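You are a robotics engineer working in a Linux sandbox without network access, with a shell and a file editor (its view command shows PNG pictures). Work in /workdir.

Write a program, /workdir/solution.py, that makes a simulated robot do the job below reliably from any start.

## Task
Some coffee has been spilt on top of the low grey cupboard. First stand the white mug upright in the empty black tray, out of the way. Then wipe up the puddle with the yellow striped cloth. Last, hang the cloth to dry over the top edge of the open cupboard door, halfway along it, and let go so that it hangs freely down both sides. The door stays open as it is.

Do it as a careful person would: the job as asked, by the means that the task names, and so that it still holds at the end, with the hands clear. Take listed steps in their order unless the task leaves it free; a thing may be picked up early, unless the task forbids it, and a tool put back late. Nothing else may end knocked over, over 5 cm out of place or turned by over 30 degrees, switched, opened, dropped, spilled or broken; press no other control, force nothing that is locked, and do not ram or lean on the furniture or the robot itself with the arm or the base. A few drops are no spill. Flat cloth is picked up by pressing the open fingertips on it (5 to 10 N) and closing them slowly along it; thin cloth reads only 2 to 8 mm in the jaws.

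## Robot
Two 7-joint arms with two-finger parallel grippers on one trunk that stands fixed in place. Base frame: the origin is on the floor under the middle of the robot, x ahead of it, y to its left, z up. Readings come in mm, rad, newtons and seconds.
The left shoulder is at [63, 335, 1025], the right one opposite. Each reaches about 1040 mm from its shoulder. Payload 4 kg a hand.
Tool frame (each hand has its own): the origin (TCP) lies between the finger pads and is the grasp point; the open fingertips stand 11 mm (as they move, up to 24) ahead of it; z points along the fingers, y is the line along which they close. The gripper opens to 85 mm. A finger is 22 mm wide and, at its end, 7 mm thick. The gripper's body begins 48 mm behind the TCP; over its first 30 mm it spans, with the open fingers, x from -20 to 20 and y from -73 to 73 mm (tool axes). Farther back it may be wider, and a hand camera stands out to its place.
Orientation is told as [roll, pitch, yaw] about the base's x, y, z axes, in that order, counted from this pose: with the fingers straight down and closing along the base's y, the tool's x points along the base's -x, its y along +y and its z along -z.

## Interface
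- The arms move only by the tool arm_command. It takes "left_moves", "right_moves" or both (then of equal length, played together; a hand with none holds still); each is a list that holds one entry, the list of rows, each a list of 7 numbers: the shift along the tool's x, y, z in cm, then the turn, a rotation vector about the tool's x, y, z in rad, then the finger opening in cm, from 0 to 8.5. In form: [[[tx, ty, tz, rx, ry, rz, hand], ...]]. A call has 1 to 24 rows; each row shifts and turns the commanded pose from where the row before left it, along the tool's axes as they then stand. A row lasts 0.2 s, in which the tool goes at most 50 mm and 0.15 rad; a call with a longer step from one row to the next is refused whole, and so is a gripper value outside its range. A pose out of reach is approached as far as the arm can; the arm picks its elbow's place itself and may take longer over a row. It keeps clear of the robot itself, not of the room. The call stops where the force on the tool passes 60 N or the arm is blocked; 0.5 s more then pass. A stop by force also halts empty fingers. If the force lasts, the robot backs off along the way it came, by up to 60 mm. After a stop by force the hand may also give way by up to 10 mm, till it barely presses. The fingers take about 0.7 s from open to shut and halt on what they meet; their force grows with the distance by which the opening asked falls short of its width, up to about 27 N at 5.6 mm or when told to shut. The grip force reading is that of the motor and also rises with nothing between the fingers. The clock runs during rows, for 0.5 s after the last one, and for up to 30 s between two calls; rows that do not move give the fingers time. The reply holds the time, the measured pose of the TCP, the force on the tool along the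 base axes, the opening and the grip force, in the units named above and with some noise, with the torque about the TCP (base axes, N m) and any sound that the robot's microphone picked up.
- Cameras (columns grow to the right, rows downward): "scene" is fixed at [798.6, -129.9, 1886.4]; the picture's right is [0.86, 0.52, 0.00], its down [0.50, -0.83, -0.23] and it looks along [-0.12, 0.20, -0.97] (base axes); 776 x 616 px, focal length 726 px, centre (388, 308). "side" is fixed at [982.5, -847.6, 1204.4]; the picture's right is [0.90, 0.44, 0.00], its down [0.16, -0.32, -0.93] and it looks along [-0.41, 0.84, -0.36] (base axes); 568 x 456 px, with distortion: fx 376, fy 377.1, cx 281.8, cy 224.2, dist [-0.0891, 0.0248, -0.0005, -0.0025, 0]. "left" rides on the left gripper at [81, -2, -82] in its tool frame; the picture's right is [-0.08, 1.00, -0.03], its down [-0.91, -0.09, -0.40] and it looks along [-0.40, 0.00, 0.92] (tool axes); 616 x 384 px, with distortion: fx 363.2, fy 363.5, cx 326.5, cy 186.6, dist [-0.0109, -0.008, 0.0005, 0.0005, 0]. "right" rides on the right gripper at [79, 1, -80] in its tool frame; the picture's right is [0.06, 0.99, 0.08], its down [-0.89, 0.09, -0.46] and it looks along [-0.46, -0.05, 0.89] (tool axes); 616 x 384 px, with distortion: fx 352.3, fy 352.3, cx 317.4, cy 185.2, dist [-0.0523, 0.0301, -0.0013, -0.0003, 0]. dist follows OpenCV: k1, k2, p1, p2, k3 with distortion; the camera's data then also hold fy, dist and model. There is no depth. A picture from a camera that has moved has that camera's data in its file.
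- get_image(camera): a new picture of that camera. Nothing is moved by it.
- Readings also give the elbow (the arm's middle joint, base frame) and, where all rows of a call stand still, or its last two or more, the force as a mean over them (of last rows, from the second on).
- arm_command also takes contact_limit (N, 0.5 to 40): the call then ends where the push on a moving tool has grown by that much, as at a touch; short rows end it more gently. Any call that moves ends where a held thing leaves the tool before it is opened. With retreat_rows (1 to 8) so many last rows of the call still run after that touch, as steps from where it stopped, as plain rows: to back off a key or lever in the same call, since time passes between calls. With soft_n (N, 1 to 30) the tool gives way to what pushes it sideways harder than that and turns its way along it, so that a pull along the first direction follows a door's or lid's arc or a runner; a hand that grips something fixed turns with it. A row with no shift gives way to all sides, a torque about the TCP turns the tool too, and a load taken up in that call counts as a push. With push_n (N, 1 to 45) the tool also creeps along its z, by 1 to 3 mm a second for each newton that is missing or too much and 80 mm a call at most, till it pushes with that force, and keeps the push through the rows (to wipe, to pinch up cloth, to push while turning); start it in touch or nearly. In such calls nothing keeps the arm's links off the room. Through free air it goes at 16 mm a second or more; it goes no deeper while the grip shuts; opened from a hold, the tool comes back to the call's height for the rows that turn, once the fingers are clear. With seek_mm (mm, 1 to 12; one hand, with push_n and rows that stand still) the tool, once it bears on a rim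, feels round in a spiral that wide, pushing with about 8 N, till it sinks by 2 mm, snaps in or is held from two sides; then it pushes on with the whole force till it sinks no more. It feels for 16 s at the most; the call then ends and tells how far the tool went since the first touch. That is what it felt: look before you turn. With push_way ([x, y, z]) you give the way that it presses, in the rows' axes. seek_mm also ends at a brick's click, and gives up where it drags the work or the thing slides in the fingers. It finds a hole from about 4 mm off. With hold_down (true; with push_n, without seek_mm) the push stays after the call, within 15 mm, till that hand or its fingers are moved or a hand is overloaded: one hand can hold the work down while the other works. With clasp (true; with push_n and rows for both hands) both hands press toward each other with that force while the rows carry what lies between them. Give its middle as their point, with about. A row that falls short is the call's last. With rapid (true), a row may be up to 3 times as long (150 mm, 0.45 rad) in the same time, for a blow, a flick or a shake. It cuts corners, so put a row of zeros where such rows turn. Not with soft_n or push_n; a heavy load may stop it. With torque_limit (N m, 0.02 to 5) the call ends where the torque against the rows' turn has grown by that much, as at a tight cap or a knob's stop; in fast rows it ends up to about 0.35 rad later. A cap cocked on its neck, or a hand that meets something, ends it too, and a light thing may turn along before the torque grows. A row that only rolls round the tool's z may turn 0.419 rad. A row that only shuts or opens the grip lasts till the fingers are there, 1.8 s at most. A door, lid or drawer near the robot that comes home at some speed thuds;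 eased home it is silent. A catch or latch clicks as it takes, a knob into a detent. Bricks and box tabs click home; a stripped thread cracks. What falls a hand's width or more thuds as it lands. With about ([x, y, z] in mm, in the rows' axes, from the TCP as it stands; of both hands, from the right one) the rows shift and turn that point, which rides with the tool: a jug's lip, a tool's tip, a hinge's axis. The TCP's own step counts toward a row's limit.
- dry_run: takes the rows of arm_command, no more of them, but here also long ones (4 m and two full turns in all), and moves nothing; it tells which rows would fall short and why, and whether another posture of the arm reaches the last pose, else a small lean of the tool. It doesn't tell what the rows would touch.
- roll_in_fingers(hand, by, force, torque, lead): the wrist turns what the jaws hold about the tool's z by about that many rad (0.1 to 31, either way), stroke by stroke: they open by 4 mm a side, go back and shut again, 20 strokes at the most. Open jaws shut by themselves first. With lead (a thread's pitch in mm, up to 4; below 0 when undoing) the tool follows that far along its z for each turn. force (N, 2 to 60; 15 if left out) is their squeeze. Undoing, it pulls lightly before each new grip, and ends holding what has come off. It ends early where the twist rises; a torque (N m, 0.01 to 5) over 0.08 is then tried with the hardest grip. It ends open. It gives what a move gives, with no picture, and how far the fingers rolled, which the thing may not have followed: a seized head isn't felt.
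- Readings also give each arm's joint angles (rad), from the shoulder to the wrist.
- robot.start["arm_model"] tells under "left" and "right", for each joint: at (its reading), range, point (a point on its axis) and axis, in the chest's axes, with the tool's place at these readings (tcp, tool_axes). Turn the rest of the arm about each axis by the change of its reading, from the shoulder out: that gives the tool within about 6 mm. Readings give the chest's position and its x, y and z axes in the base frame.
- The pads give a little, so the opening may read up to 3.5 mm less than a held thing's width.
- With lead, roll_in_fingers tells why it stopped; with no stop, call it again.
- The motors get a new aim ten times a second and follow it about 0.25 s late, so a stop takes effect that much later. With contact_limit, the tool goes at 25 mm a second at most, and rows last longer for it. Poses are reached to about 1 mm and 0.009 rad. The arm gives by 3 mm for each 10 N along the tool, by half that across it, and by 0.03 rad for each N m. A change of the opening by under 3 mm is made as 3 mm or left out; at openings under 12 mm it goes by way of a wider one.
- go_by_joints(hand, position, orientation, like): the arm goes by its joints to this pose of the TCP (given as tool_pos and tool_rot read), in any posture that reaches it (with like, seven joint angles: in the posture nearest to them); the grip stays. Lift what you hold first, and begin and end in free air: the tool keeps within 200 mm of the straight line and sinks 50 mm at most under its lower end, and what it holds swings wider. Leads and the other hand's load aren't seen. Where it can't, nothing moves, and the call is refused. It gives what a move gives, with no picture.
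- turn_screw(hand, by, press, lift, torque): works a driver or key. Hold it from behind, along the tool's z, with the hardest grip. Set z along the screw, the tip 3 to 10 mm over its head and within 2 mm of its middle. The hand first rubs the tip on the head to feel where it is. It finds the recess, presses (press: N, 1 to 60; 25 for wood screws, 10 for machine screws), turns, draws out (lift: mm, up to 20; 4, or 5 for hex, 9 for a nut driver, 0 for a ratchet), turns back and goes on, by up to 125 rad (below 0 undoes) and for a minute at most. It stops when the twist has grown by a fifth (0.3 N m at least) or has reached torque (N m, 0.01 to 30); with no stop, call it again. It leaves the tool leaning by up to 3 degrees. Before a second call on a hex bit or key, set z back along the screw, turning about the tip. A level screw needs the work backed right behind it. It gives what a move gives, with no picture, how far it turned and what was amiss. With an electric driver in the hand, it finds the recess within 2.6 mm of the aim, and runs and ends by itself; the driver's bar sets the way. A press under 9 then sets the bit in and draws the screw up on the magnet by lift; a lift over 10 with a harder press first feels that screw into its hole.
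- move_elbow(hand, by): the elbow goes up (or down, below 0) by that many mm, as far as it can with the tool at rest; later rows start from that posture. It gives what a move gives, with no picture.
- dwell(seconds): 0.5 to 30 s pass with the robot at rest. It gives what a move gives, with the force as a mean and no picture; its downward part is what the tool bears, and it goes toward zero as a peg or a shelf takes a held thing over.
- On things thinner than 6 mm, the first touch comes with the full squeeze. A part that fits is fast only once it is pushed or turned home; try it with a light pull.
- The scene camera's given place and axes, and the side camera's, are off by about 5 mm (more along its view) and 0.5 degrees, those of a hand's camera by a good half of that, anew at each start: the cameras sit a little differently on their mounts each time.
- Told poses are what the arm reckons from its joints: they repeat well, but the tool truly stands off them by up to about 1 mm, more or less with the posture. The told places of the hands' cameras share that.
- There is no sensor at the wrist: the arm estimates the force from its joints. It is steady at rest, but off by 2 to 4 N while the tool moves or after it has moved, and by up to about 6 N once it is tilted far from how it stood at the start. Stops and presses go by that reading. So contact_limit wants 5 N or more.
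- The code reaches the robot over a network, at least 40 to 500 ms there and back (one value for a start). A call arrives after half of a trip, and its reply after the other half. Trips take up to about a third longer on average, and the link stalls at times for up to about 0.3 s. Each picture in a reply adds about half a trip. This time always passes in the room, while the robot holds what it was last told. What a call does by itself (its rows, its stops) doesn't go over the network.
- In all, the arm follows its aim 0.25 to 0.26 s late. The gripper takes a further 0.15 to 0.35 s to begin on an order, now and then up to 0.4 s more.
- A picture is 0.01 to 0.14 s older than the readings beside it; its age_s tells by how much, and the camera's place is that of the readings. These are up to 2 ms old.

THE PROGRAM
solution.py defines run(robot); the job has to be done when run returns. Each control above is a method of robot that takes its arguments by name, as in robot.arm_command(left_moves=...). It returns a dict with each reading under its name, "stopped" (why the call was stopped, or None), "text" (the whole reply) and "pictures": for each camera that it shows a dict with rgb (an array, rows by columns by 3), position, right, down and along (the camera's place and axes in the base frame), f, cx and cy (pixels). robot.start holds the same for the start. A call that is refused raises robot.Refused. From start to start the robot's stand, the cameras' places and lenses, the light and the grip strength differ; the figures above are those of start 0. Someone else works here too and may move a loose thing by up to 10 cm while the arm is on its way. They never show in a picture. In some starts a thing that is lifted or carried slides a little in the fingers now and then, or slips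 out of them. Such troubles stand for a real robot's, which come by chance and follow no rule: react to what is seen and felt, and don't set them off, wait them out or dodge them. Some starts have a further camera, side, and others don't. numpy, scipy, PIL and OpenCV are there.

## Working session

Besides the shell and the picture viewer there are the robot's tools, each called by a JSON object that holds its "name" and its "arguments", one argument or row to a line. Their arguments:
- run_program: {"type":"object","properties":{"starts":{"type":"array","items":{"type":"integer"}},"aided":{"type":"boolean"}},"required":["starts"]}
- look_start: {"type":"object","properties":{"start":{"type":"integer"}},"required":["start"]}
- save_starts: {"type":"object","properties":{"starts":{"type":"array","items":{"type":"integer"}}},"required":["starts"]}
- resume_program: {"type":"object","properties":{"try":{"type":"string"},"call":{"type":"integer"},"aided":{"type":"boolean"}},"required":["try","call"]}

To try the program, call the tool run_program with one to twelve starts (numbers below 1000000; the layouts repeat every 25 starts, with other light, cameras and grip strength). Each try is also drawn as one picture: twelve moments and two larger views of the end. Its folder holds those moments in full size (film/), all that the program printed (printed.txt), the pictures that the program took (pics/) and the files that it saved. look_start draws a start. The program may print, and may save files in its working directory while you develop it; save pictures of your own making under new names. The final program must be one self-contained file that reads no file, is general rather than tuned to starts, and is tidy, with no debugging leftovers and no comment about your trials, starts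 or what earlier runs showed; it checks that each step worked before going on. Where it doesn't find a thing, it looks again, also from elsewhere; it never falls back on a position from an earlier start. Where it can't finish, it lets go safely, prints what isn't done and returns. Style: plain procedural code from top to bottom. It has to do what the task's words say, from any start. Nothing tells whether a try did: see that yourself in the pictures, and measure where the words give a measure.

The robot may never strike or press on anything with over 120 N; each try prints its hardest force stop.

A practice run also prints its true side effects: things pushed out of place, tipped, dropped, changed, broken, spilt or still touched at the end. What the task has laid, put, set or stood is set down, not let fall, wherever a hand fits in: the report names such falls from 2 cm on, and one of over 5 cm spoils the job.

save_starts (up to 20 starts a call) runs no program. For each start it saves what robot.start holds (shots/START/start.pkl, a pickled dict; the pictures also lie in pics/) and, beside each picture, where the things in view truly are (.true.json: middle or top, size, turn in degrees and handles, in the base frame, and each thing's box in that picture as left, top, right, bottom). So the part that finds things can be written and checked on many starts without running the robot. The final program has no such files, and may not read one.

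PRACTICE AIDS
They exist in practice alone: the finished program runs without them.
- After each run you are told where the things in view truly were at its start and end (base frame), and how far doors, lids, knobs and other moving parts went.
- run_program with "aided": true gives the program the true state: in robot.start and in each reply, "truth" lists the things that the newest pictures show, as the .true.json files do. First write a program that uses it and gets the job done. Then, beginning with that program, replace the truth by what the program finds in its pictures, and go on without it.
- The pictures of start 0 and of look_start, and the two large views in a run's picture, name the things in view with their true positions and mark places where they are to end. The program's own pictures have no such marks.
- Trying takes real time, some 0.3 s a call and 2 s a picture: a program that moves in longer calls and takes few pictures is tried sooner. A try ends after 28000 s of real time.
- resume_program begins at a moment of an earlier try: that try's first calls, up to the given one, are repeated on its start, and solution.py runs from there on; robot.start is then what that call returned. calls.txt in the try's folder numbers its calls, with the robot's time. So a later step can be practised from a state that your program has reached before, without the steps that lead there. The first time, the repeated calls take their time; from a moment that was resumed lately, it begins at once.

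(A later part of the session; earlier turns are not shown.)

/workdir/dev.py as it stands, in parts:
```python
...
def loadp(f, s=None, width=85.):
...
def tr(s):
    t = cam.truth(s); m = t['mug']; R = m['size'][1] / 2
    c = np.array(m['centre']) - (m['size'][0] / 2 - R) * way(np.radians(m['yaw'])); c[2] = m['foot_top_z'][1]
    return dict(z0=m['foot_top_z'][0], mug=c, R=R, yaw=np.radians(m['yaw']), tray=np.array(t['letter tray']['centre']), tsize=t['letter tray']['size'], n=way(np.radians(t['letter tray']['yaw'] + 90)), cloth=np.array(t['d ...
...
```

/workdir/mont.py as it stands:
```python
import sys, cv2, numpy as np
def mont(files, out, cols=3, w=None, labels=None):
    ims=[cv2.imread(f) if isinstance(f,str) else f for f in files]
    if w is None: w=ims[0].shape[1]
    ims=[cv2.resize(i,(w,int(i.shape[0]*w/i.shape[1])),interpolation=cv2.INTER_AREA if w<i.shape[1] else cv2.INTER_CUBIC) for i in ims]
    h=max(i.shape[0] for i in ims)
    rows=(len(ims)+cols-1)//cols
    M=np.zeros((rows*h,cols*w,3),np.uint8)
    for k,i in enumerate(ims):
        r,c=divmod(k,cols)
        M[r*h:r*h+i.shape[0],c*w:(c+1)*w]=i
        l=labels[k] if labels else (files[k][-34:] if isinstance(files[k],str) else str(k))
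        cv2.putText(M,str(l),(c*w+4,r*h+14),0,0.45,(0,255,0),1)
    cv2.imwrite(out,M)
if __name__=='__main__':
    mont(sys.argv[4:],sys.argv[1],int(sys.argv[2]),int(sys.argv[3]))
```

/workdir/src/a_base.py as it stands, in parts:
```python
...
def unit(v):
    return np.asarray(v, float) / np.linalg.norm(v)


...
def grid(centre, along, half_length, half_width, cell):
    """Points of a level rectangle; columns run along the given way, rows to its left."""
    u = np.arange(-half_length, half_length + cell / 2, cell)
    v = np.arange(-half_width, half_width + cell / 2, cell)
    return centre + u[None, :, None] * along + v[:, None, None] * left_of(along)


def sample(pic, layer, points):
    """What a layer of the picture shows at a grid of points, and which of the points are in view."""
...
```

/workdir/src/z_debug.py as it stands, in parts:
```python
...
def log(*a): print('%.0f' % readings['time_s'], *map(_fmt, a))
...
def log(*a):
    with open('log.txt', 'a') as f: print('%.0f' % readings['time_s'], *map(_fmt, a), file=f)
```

{"name": "run_program", "arguments": {
  "starts": [0,1,3,4,5,7,12,13]
}}

```text
start 0: the program ran to its end; ended at 187 s after 78 calls; force stops 0; side effects: none; picture: runs/017_start0/film.png
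truly, at the start (base frame, mm): mug middle [1006.0, 141.0, 776.0], turned 12.0 degrees; tray top [885.0, 358.0, 731.0], turned -87.0 degrees; dish cloth middle [897.0, -103.0, 727.0], its own corners [[714.0, 22.0, 728.0], [771.0, -275.0, 728.0], [1071.0, -224.0, 728.0], [1013.0, 73.0, 728.0]], 100% lying open; letter tray middle [885.0, 358.0, 757.0], turned -87.0 degrees
truly, at the end (base frame, mm): mug middle [1006.0, 141.0, 776.0], turned 12.0 degrees; tray top [885.0, 358.0, 731.0], turned -87.0 degrees; dish cloth middle [897.0, -103.0, 727.0], its own corners [[714.0, 22.0, 728.0], [771.0, -275.0, 728.0], [1071.0, -224.0, 728.0], [1013.0, 73.0, 728.0]], 100% lying open
Not done: stand the mug in the tray; wipe up the puddle; hang the cloth over the door

start 1: the program ran to its end; ended at 223 s after 86 calls; force stops 0; side effects: none; picture: runs/017_start1/film.png
truly, at the start (base frame, mm): mug middle [499.0, 639.0, 775.0], turned 64.0 degrees; tray top [272.0, 704.0, 729.0], turned -39.0 degrees; dish cloth middle [623.0, 404.0, 725.0], its own corners [[407.0, 352.0, 726.0], [666.0, 195.0, 726.0], [828.0, 453.0, 726.0], [569.0, 609.0, 726.0]], 100% lying open; letter tray middle [272.0, 704.0, 756.0], turned -39.0 degrees
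truly, at the end (base frame, mm): mug middle [278.0, 733.0, 778.0], turned 84.0 degrees; tray top [272.0, 704.0, 729.0], turned -39.0 degrees; dish cloth middle [423.0, -57.0, 649.0], its own corners [[374.0, 0.0, 497.0], [455.0, -83.0, 681.0], [463.0, -76.0, 549.0], [479.0, -76.0, 682.0]], 12% lying open; letter tray middle [272.0, 704.0, 756.0], turned -39.0 degrees; smeared printout middle [16.0, 865.0, 725.0], its own corners [[-158.0, 812.0, 725.0], [8.0, 684.0, 725.0], [189.0, 919.0, 725.0], [23.0, 1047.0, 725.0]], 100% lying open
truly, parts that move: right low cupboard door turns from 0 (shut) to 108 (open) degrees: 90 at the start, 90 to 90 on the way, 90 at the end
All three steps are done.

start 3: the program ran to its end; ended at 93 s after 42 calls; force stops 0; side effects: mug tipped; picture: runs/017_start3/film.png
truly, at the start (base frame, mm): mug middle [647.0, 546.0, 781.0], turned 33.0 degrees; tray top [420.0, 657.0, 734.0], turned -49.0 degrees; dish cloth middle [710.0, 299.0, 731.0], its own corners [[488.0, 287.0, 731.0], [715.0, 86.0, 731.0], [921.0, 309.0, 731.0], [694.0, 510.0, 731.0]], 100% lying open; letter tray middle [420.0, 657.0, 762.0], turned -49.0 degrees
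truly, at the end (base frame, mm): mug middle [734.0, 455.0, 763.0], turned 47.0 degrees; tray top [420.0, 657.0, 734.0], turned -49.0 degrees; dish cloth middle [711.0, 298.0, 731.0], its own corners [[489.0, 288.0, 731.0], [714.0, 85.0, 731.0], [922.0, 306.0, 731.0], [696.0, 502.0, 731.0]], 100% lying open; letter tray middle [420.0, 657.0, 762.0], turned -49.0 degrees; smeared printout middle [196.0, 862.0, 730.0], its own corners [[16.0, 841.0, 731.0], [156.0, 685.0, 731.0], [377.0, 884.0, 730.0], [237.0, 1040.0, 730.0]], 100% lying open; copier power button middle [-95.0, 968.0, 1023.0], slid to -0.0 (shut 0.0, open 2.0)
truly, parts that move: copier power button slides from 0 (shut) to 2 (open) mm: -0 at the start, -0 to -0 on the way, -0 at the end
Not done: stand the mug in the tray; wipe up the puddle; hang the cloth over the door

start 4: the program ran to its end; ended at 251 s after 100 calls; force stops 0; side effects: dish cloth is still touched; picture: runs/017_start4/film.png
truly, at the start (base frame, mm): mug middle [850.0, -59.0, 775.0], turned 8.0 degrees; tray top [748.0, 169.0, 729.0], turned -90.0 degrees; dish cloth middle [736.0, -291.0, 725.0], its own corners [[559.0, -157.0, 726.0], [601.0, -457.0, 726.0], [903.0, -420.0, 726.0], [861.0, -121.0, 726.0]], 100% lying open; letter tray middle [748.0, 169.0, 755.0], turned -90.0 degrees; smeared printout middle [711.0, 471.0, 725.0], its own corners [[560.0, 572.0, 725.0], [565.0, 362.0, 725.0], [862.0, 369.0, 725.0], [857.0, 579.0, 725.0]], 100% lying open
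truly, at the end (base frame, mm): mug middle [764.0, 187.0, 778.0], turned 27.0 degrees; tray top [748.0, 170.0, 729.0], turned -90.0 degrees; dish cloth middle [203.0, -672.0, 862.0], its own corners [[191.0, -578.0, 1013.0], [229.0, -699.0, 787.0], [172.0, -650.0, 677.0], [226.0, -665.0, 782.0]], 13% lying open
truly, parts that move: right low cupboard door turns from 0 (shut) to 108 (open) degrees: 107.2 at the start, 107.2 to 107.2 on the way, 107.2 at the end; top drawer unit drawer slides from 0 (shut) to 455 (open) mm: 0 at the start, 0 to 0 on the way, 0 at the end
Not done: hang the cloth over the door

start 5: the program ran to its end; ended at 241 s after 79 calls; force stops 0; side effects: none; picture: runs/017_start5/film.png
truly, at the start (base frame, mm): mug middle [933.0, 9.0, 777.0], turned 0.0 degrees; tray top [819.0, 231.0, 737.0], turned -88.0 degrees; dish cloth middle [822.0, -230.0, 733.0], its own corners [[641.0, -102.0, 733.0], [693.0, -400.0, 734.0], [993.0, -354.0, 733.0], [942.0, -56.0, 733.0]], 100% lying open; letter tray middle [819.0, 231.0, 766.0], turned -88.0 degrees
truly, at the end (base frame, mm): mug middle [835.0, 236.0, 781.0], turned 8.0 degrees; tray top [819.0, 231.0, 737.0], turned -88.0 degrees; dish cloth middle [357.0, -452.0, 655.0], its own corners [[329.0, -514.0, 498.0], [325.0, -429.0, 686.0], [275.0, -431.0, 573.0], [325.0, -423.0, 681.0]], 13% lying open; copier power button middle [611.0, 795.0, 1026.0], slid to -0.0 (shut 0.0, open 2.0)
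truly, parts that move: copier power button slides from 0 (shut) to 2 (open) mm: -0 at the start, -0 to -0 on the way, -0 at the end; right low cupboard door turns from 0 (shut) to 108 (open) degrees: 104.4 at the start, 104.4 to 104.4 on the way, 104.4 at the end; top drawer unit drawer slides from 0 (shut) to 455 (open) mm: 0 at the start, 0 to 0 on the way, 0 at the end
All three steps are done.

start 7: the program ran to its end; ended at 194 s after 79 calls; force stops 0; side effects: none; picture: runs/017_start7/film.png
truly, at the start (base frame, mm): mug middle [520.0, 676.0, 788.0], turned 58.0 degrees; tray top [273.0, 749.0, 744.0], turned -42.0 degrees; dish cloth middle [603.0, 427.0, 740.0], its own corners [[385.0, 389.0, 741.0], [633.0, 216.0, 741.0], [811.0, 462.0, 741.0], [563.0, 635.0, 741.0]], 100% lying open; letter tray middle [273.0, 749.0, 774.0], turned -42.0 degrees
truly, at the end (base frame, mm): mug middle [275.0, 776.0, 792.0], turned 89.0 degrees; tray top [273.0, 749.0, 744.0], turned -42.0 degrees; dish cloth middle [376.0, -19.0, 663.0], its own corners [[371.0, 37.0, 495.0], [459.0, 27.0, 690.0], [430.0, -23.0, 571.0], [443.0, -2.0, 677.0]], 13% lying open; letter tray middle [273.0, 749.0, 774.0], turned -42.0 degrees; smeared printout middle [27.0, 927.0, 740.0], its own corners [[-150.0, 885.0, 740.0], [8.0, 746.0, 740.0], [204.0, 969.0, 740.0], [47.0, 1107.0, 740.0]], 100% lying open
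truly, parts that move: right low cupboard door turns from 0 (shut) to 108 (open) degrees: 90 at the start, 90 to 90 on the way, 90 at the end
All three steps are done.

start 12: the program ran to its end; ended at 323 s after 106 calls; force stops 0; side effects: none; picture: runs/017_start12/film.png
truly, at the start (base frame, mm): mug middle [852.0, -125.0, 783.0], turned 0.0 degrees; tray top [767.0, 92.0, 737.0], turned -93.0 degrees; dish cloth middle [724.0, -367.0, 733.0], its own corners [[557.0, -221.0, 733.0], [579.0, -523.0, 734.0], [882.0, -507.0, 733.0], [860.0, -206.0, 733.0]], 100% lying open; letter tray middle [767.0, 92.0, 766.0], turned -93.0 degrees
truly, at the end (base frame, mm): mug middle [790.0, 108.0, 787.0], turned 19.0 degrees; dish cloth middle [257.0, -507.0, 650.0], its own corners [[219.0, -515.0, 463.0], [233.0, -487.0, 686.0], [213.0, -461.0, 578.0], [249.0, -482.0, 690.0]], 12% lying open
truly, parts that move: right low cupboard door turns from 0 (shut) to 108 (open) degrees: 96.6 at the start, 96.6 to 96.6 on the way, 96.6 at the end; top drawer unit drawer slides from 0 (shut) to 455 (open) mm: 0 at the start, 0 to 0 on the way, 0 at the end
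All three steps are done.

start 13: the program ran to its end; ended at 242 s after 80 calls; force stops 0; side effects: none; picture: runs/017_start13/film.png
truly, at the start (base frame, mm): mug middle [1011.0, 166.0, 782.0], turned -9.0 degrees; tray top [893.0, 386.0, 742.0], turned -84.0 degrees; dish cloth middle [928.0, -73.0, 738.0], its own corners [[739.0, 42.0, 739.0], [811.0, -252.0, 739.0], [1108.0, -185.0, 739.0], [1035.0, 109.0, 739.0]], 100% lying open; letter tray middle [893.0, 386.0, 771.0], turned -84.0 degrees
truly, at the end (base frame, mm): mug middle [909.0, 400.0, 786.0], turned 0.0 degrees; tray top [893.0, 386.0, 742.0], turned -84.0 degrees; dish cloth middle [460.0, -221.0, 664.0], its own corners [[428.0, -148.0, 530.0], [466.0, -282.0, 690.0], [512.0, -283.0, 555.0], [437.0, -290.0, 699.0]], 12% lying open
truly, parts that move: right low cupboard door turns from 0 (shut) to 108 (open) degrees: 81.7 at the start, 81.7 to 81.7 on the way, 81.7 at the end
Not done: hang the cloth over the door
```

```bash
cd /workdir; for s in 0 3; do echo == $s; head -14 runs/017_start$s/log.txt; done; for s in 1 4 5 7 12 13; do echo == $s; grep -v -e hover -e ' tray ' -e 'cloth hand' -e wiped runs/017_start$s/log.txt; done
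```

```text
== 0
23 tray [893 360 770] mug [[988 137 830] 39.1]
32 hover None
44 tray [895 360 770] mug [[989 136 828] 39.2]
53 hover None
68 tray [894 364 770] mug [[989 136 828] 39.2]
77 hover None
90 tray [894 361 770] mug [[989 136 827] 39.3]
99 hover None
112 tray [895 360 770] mug [[989 136 828] 39.2]
121 hover None
135 tray [894 364 770] mug [[989 136 828] 39.2]
144 hover None
156 tray [894 361 770] mug [[989 136 828] 39.2]
165 hover None
== 3
22 tray [421 665 769] mug [[629 535 830] 40.4]
30 hover [-0.69 -0.43 -0.10]
31 hover [0.76 -0.24 -0.51]
37 rim felt 1.51 832 lean 0.30
44 mug grip 7.2 [0.25 -0.64 0.30]
48 STOP stopped in row 6 (left hand): the held thing left the tool; the commanded pose is now the measured one
48 carried 0 stopped in row 6 (left hand): the held thing left the tool; the commanded pose is now the measured one 0.00
60 tray [426 671 769] mug None
69 tray [422 668 769] mug None
78 tray [426 671 769] mug None
86 tray [422 668 769] mug None
== 1
42 rim felt -0.30 824 lean 0.30
49 mug grip 6.5 [-0.34 -0.32 0.00]
57 carried 0 False 6.0
61 set down 7.2
88 door True {middle=[429 -50.5 695] along=[-0.65 -0.76 0.00] length=514}
111 cloth moved? 0 0
137 pinched lean 0.00 dz -6.5 2.50 6.6
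158 stain [57.8 30.1]
180 stain [0.00 0.00]
196 draped None lean 0.02 [0.26 1.61 -0.82] 2.50
200 tail 177
211 parts [[399 -5.0] [174 16.6]]
== 4
47 rim felt 0.73 824 lean 0.72
54 mug grip 8.1 [-0.77 -1.38 0.44]
63 carried 0 False 8.1
67 set down 3.7
96 door True {middle=[270 -514 699] along=[-0.96 -0.27 0.00] length=518}
114 cloth moved? 0 0
131 pinched lean 0.00 dz -2.45 2.20 6.1
151 stain [1.79 0.97]
173 stain [0.00 1.38]
189 draped None lean 0.34 [-1.02 0.24 -0.43] 2.20
192 tail 0.00
207 draped None lean 0.38 [-0.25 -0.20 -0.11] 2.20
211 tail 0.00
226 draped None lean 0.40 [-0.78 0.43 0.91] 2.20
229 tail 0.00
241 draped None lean 0.42 [-0.28 -1.14 -0.23] 2.20
244 tail 0.00
== 5
43 rim felt 1.97 821 lean 0.75
51 mug grip 8.0 [-0.85 0.02 -0.52]
61 carried 0 False 7.3
65 set down 9.1
97 door True {middle=[357 -452 701] along=[-0.97 -0.26 0.00] length=528}
117 cloth moved? 0 0
141 pinched lean 0.00 dz -6.8 2.10 18.5
162 stain [93.5 87.5]
186 stain [0.00 0.00]
204 draped None lean 0.12 [1.19 1.60 -0.72] 2.10
212 tail 144
227 parts [[255 2.00] [135 10.8]]
== 7
35 rim felt 1.92 836 lean 0.30
42 mug grip 6.7 [0.07 0.07 0.00]
51 carried 0 False 6.7
55 set down 4.3
80 door True {middle=[382 -13.8 718] along=[-0.70 -0.72 0.00] length=506}
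95 cloth moved? 0 0
108 pinched lean 0.00 dz -5.2 2.20 5.2
128 stain [223 390]
150 stain [1.68 0.00]
166 draped None lean 0.08 [-0.24 1.35 -0.73] 2.20
170 tail 177
181 parts [[339 5.9] [168 5.4]]
== 12
83 rim felt -6.3 832 lean 0.50
91 mug grip 7.6 [-0.27 0.13 -0.10]
100 carried 0 False 7.6
104 set down 4.4
135 door True {middle=[243 -506 709] along=[-1.00 -0.03 0.00] length=520}
155 cloth moved? 0 0
183 pinched lean 0.00 dz -10.1 2.10 24.9
204 stain [17.5 63.0]
227 stain [0.00 0.00]
244 draped None lean 0.36 [-0.09 1.13 0.38] 2.10
256 tail 258
284 draped None lean 0.28 [1.26 -0.12 -0.65] 2.10
296 tail 180
310 parts [[258 -10.1] [180 -7.7]]
== 13
44 rim felt -5.4 825 lean 0.77
54 mug grip 7.6 [-0.78 0.21 1.42]
64 carried 0 False 7.6
69 set down 4.0
104 door True {middle=[470 -217 713] along=[-1.00 0.08 0.00] length=518}
130 cloth moved? 0 0
142 pinched lean 0.32 dz -17.1 2.30 5.0
164 stain [None 297]
189 stain [None 0.00]
209 draped None lean 0.20 [-1.16 0.53 -0.22] 2.30
213 tail 219
229 parts [[0.00 0.00] [219 -2.78]]
```

```bash
cd /workdir && R=runs/017_start; f(){ ls $R$1/pics/*.png | grep -v /000_; }; python3 mont.py tmp/m.png 4 500 $(f 0 | sed -n 4p) $(f 3 | sed -n '6,8p') $(f 4 | tail -4 | head -2) $(f 12 | sed -n '4,7p') $(f 12 | tail -4) $(f 13 | tail -5) $(f 7 | tail -2 | head -1); head -12 ${R}12/log.txt
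```

```text
24 tray [783 104 773] mug [[837 -123 835] 40.1]
34 hover [-4.4 1.47 1.17]
36 hover [2.60 -1.08 -0.71]
57 tray [781 101 773] mug [[754 -97.5 838] 39.7]
73 hover [-5.8 -0.35 -0.44]
75 hover [0.30 -0.96 -0.64]
83 rim felt -6.3 832 lean 0.50
91 mug grip 7.6 [-0.27 0.13 -0.10]
100 carried 0 False 7.6
104 set down 4.4
115 tray [781 98.0 773] mug [[769 103 840] 40.1]
135 door True {middle=[243 -506 709] along=[-1.00 -0.03 0.00] length=520}
```

View /workdir/tmp/m.png

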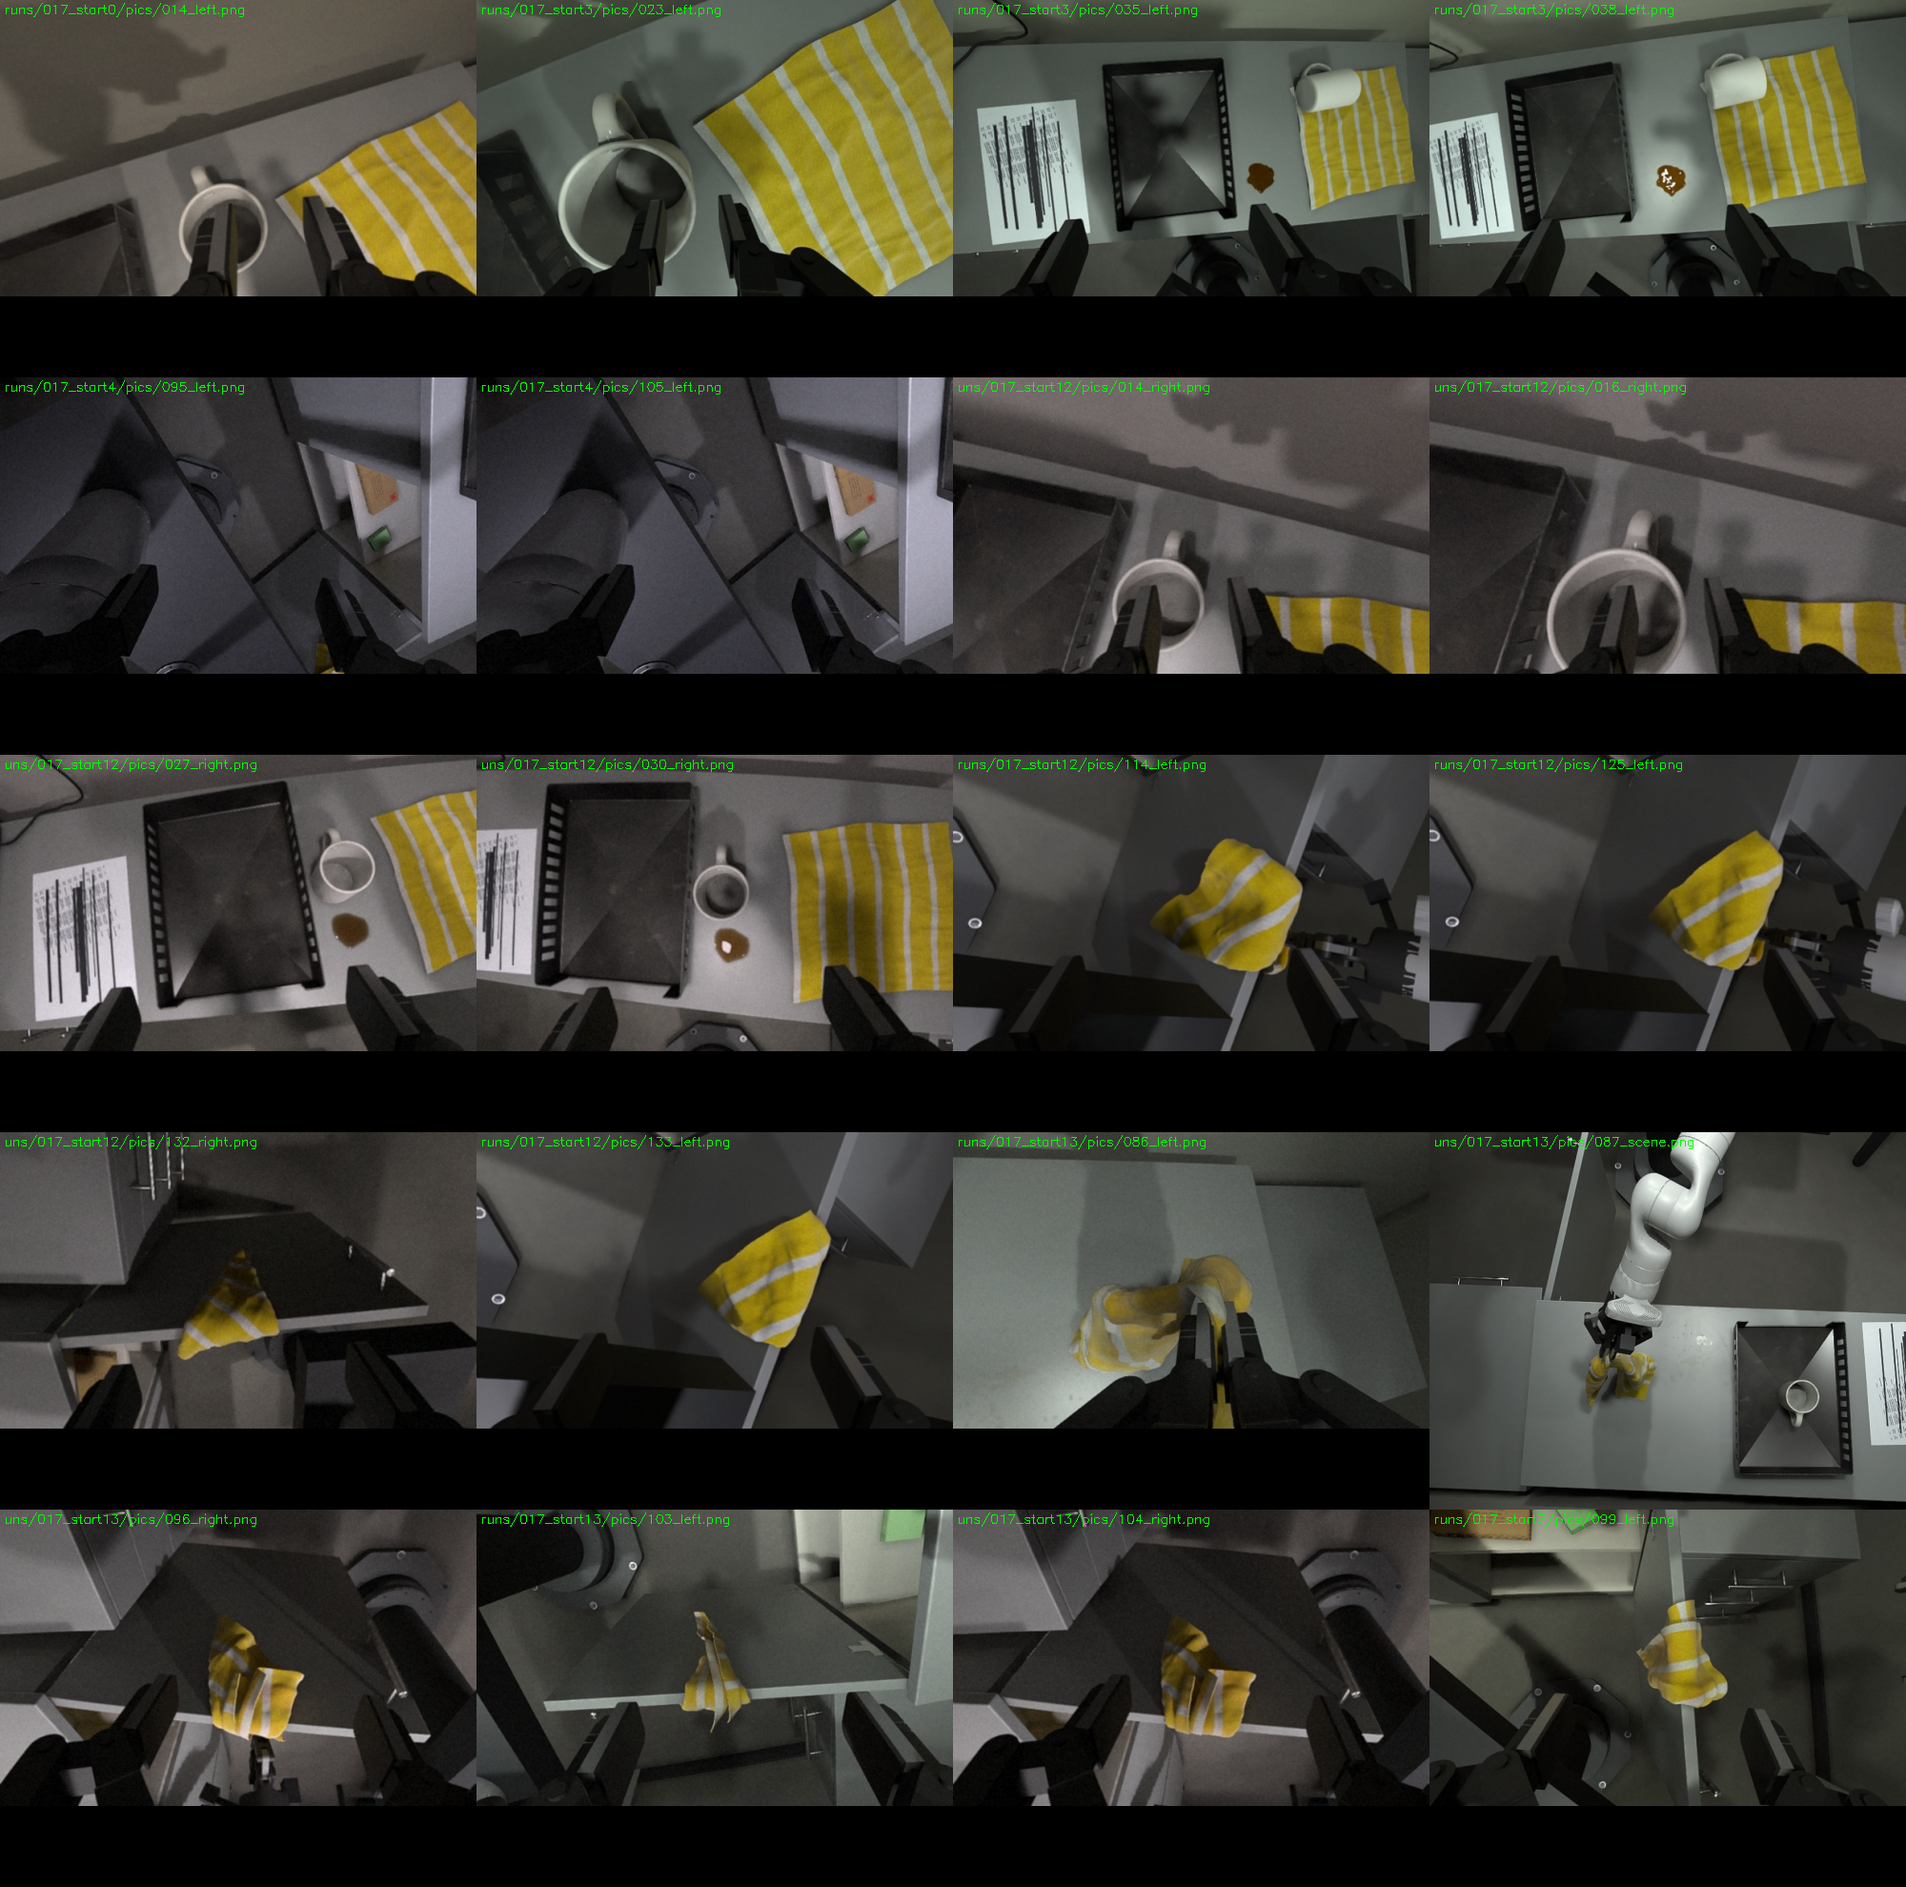

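```bash
cd /workdir
cat > t3.py <<'E'
from dev import *
for s in range(15):
    t=tr(s); o=[]
    fs=[f'shots/{s}/pics/000_{c}.png' for c in ('scene','side')]
    g=sorted(glob.glob(f'runs/013_start{s}/pics/*.png')); g=[f for f in g if '/000_' not in f]; fs+=g[2:3]
    for f in fs:
        p=loadp(f,s); c=t['cloth']; P=grid(c.mean(0),unit(c[1]-c[0]),120,120,4.)
        v,seen=sample(p,'tint',P); v=v[seen]
        o.append('%s %s bg90 %.2f'%(f[-9:-4],np.round(np.percentile(v,[35,50,80]),2) if len(v) else None,np.percentile(p['tint'],75)))
    print(s,*o)
for f in ['runs/017_start13/pics/103_left.png','runs/017_start13/pics/086_left.png']:
    p=loadp(f,13); print(np.histogram(p['tint'],np.arange(0.1,1,0.05))[0])
E
python3 t3.py
```

```text
0 scene [0.74 0.78 0.8 ] bg90 0.06 _side [0.37 0.48 0.6 ] bg90 0.10 _left [0.67 0.76 0.78] bg90 0.09
1 scene [0.61 0.72 0.74] bg90 0.05 _side [0.4  0.5  0.59] bg90 0.11 _left [0.73 0.82 0.84] bg90 0.09
2 scene [0.68 0.73 0.75] bg90 0.08 _side [0.33 0.4  0.48] bg90 0.11
3 scene [0.59 0.73 0.77] bg90 0.07 _side [0.3  0.34 0.4 ] bg90 0.04 _left [0.72 0.81 0.83] bg90 0.09
4 scene [0.72 0.78 0.8 ] bg90 0.07 _side [0.3  0.4  0.53] bg90 0.04 right [0.76 0.88 0.9 ] bg90 0.09
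5 scene [0.66 0.82 0.85] bg90 0.08 _side [0.34 0.37 0.42] bg90 0.03 _left [0.61 0.72 0.75] bg90 0.07
6 scene [0.74 0.82 0.84] bg90 0.13 _side [0.43 0.54 0.64] bg90 0.10
7 scene [-0.01  0.17  0.78] bg90 0.08 _side [0.27 0.3  0.34] bg90 0.04 _left [0.76 0.83 0.85] bg90 0.09
8 scene [0.78 0.84 0.86] bg90 0.13 _side [0.41 0.52 0.61] bg90 0.12 _left [0.81 0.86 0.87] bg90 0.13
9 scene [0.7  0.74 0.76] bg90 0.09 _side [0.28 0.34 0.42] bg90 0.11 _left [0.74 0.77 0.79] bg90 0.14
10 scene [0.82 0.87 0.89] bg90 0.10 _side [0.32 0.4  0.49] bg90 0.07 _left [0.68 0.78 0.79] bg90 0.08
11 scene [0.73 0.83 0.85] bg90 0.09 _side [0.36 0.38 0.44] bg90 0.02
12 scene [0.83 0.93 0.95] bg90 0.07 _side [0.47 0.6  0.7 ] bg90 0.08 right [0.74 0.81 0.85] bg90 0.10
13 scene [0.72 0.78 0.8 ] bg90 0.07 _side [0.29 0.33 0.39] bg90 0.05 _left [0.62 0.68 0.69] bg90 0.07
14 scene [0.71 0.76 0.77] bg90 0.10 _side [0.42 0.51 0.57] bg90 0.08 right [0.7  0.76 0.78] bg90 0.11
[9401 3508 1643  773  388  328  351  401  392  336  462  559  441   62
    0    0    0]
[14025  4210  2011  1270  1599  2476  2613  2771  2392  1519  1328  1214
   725    83    32     5     0]
```

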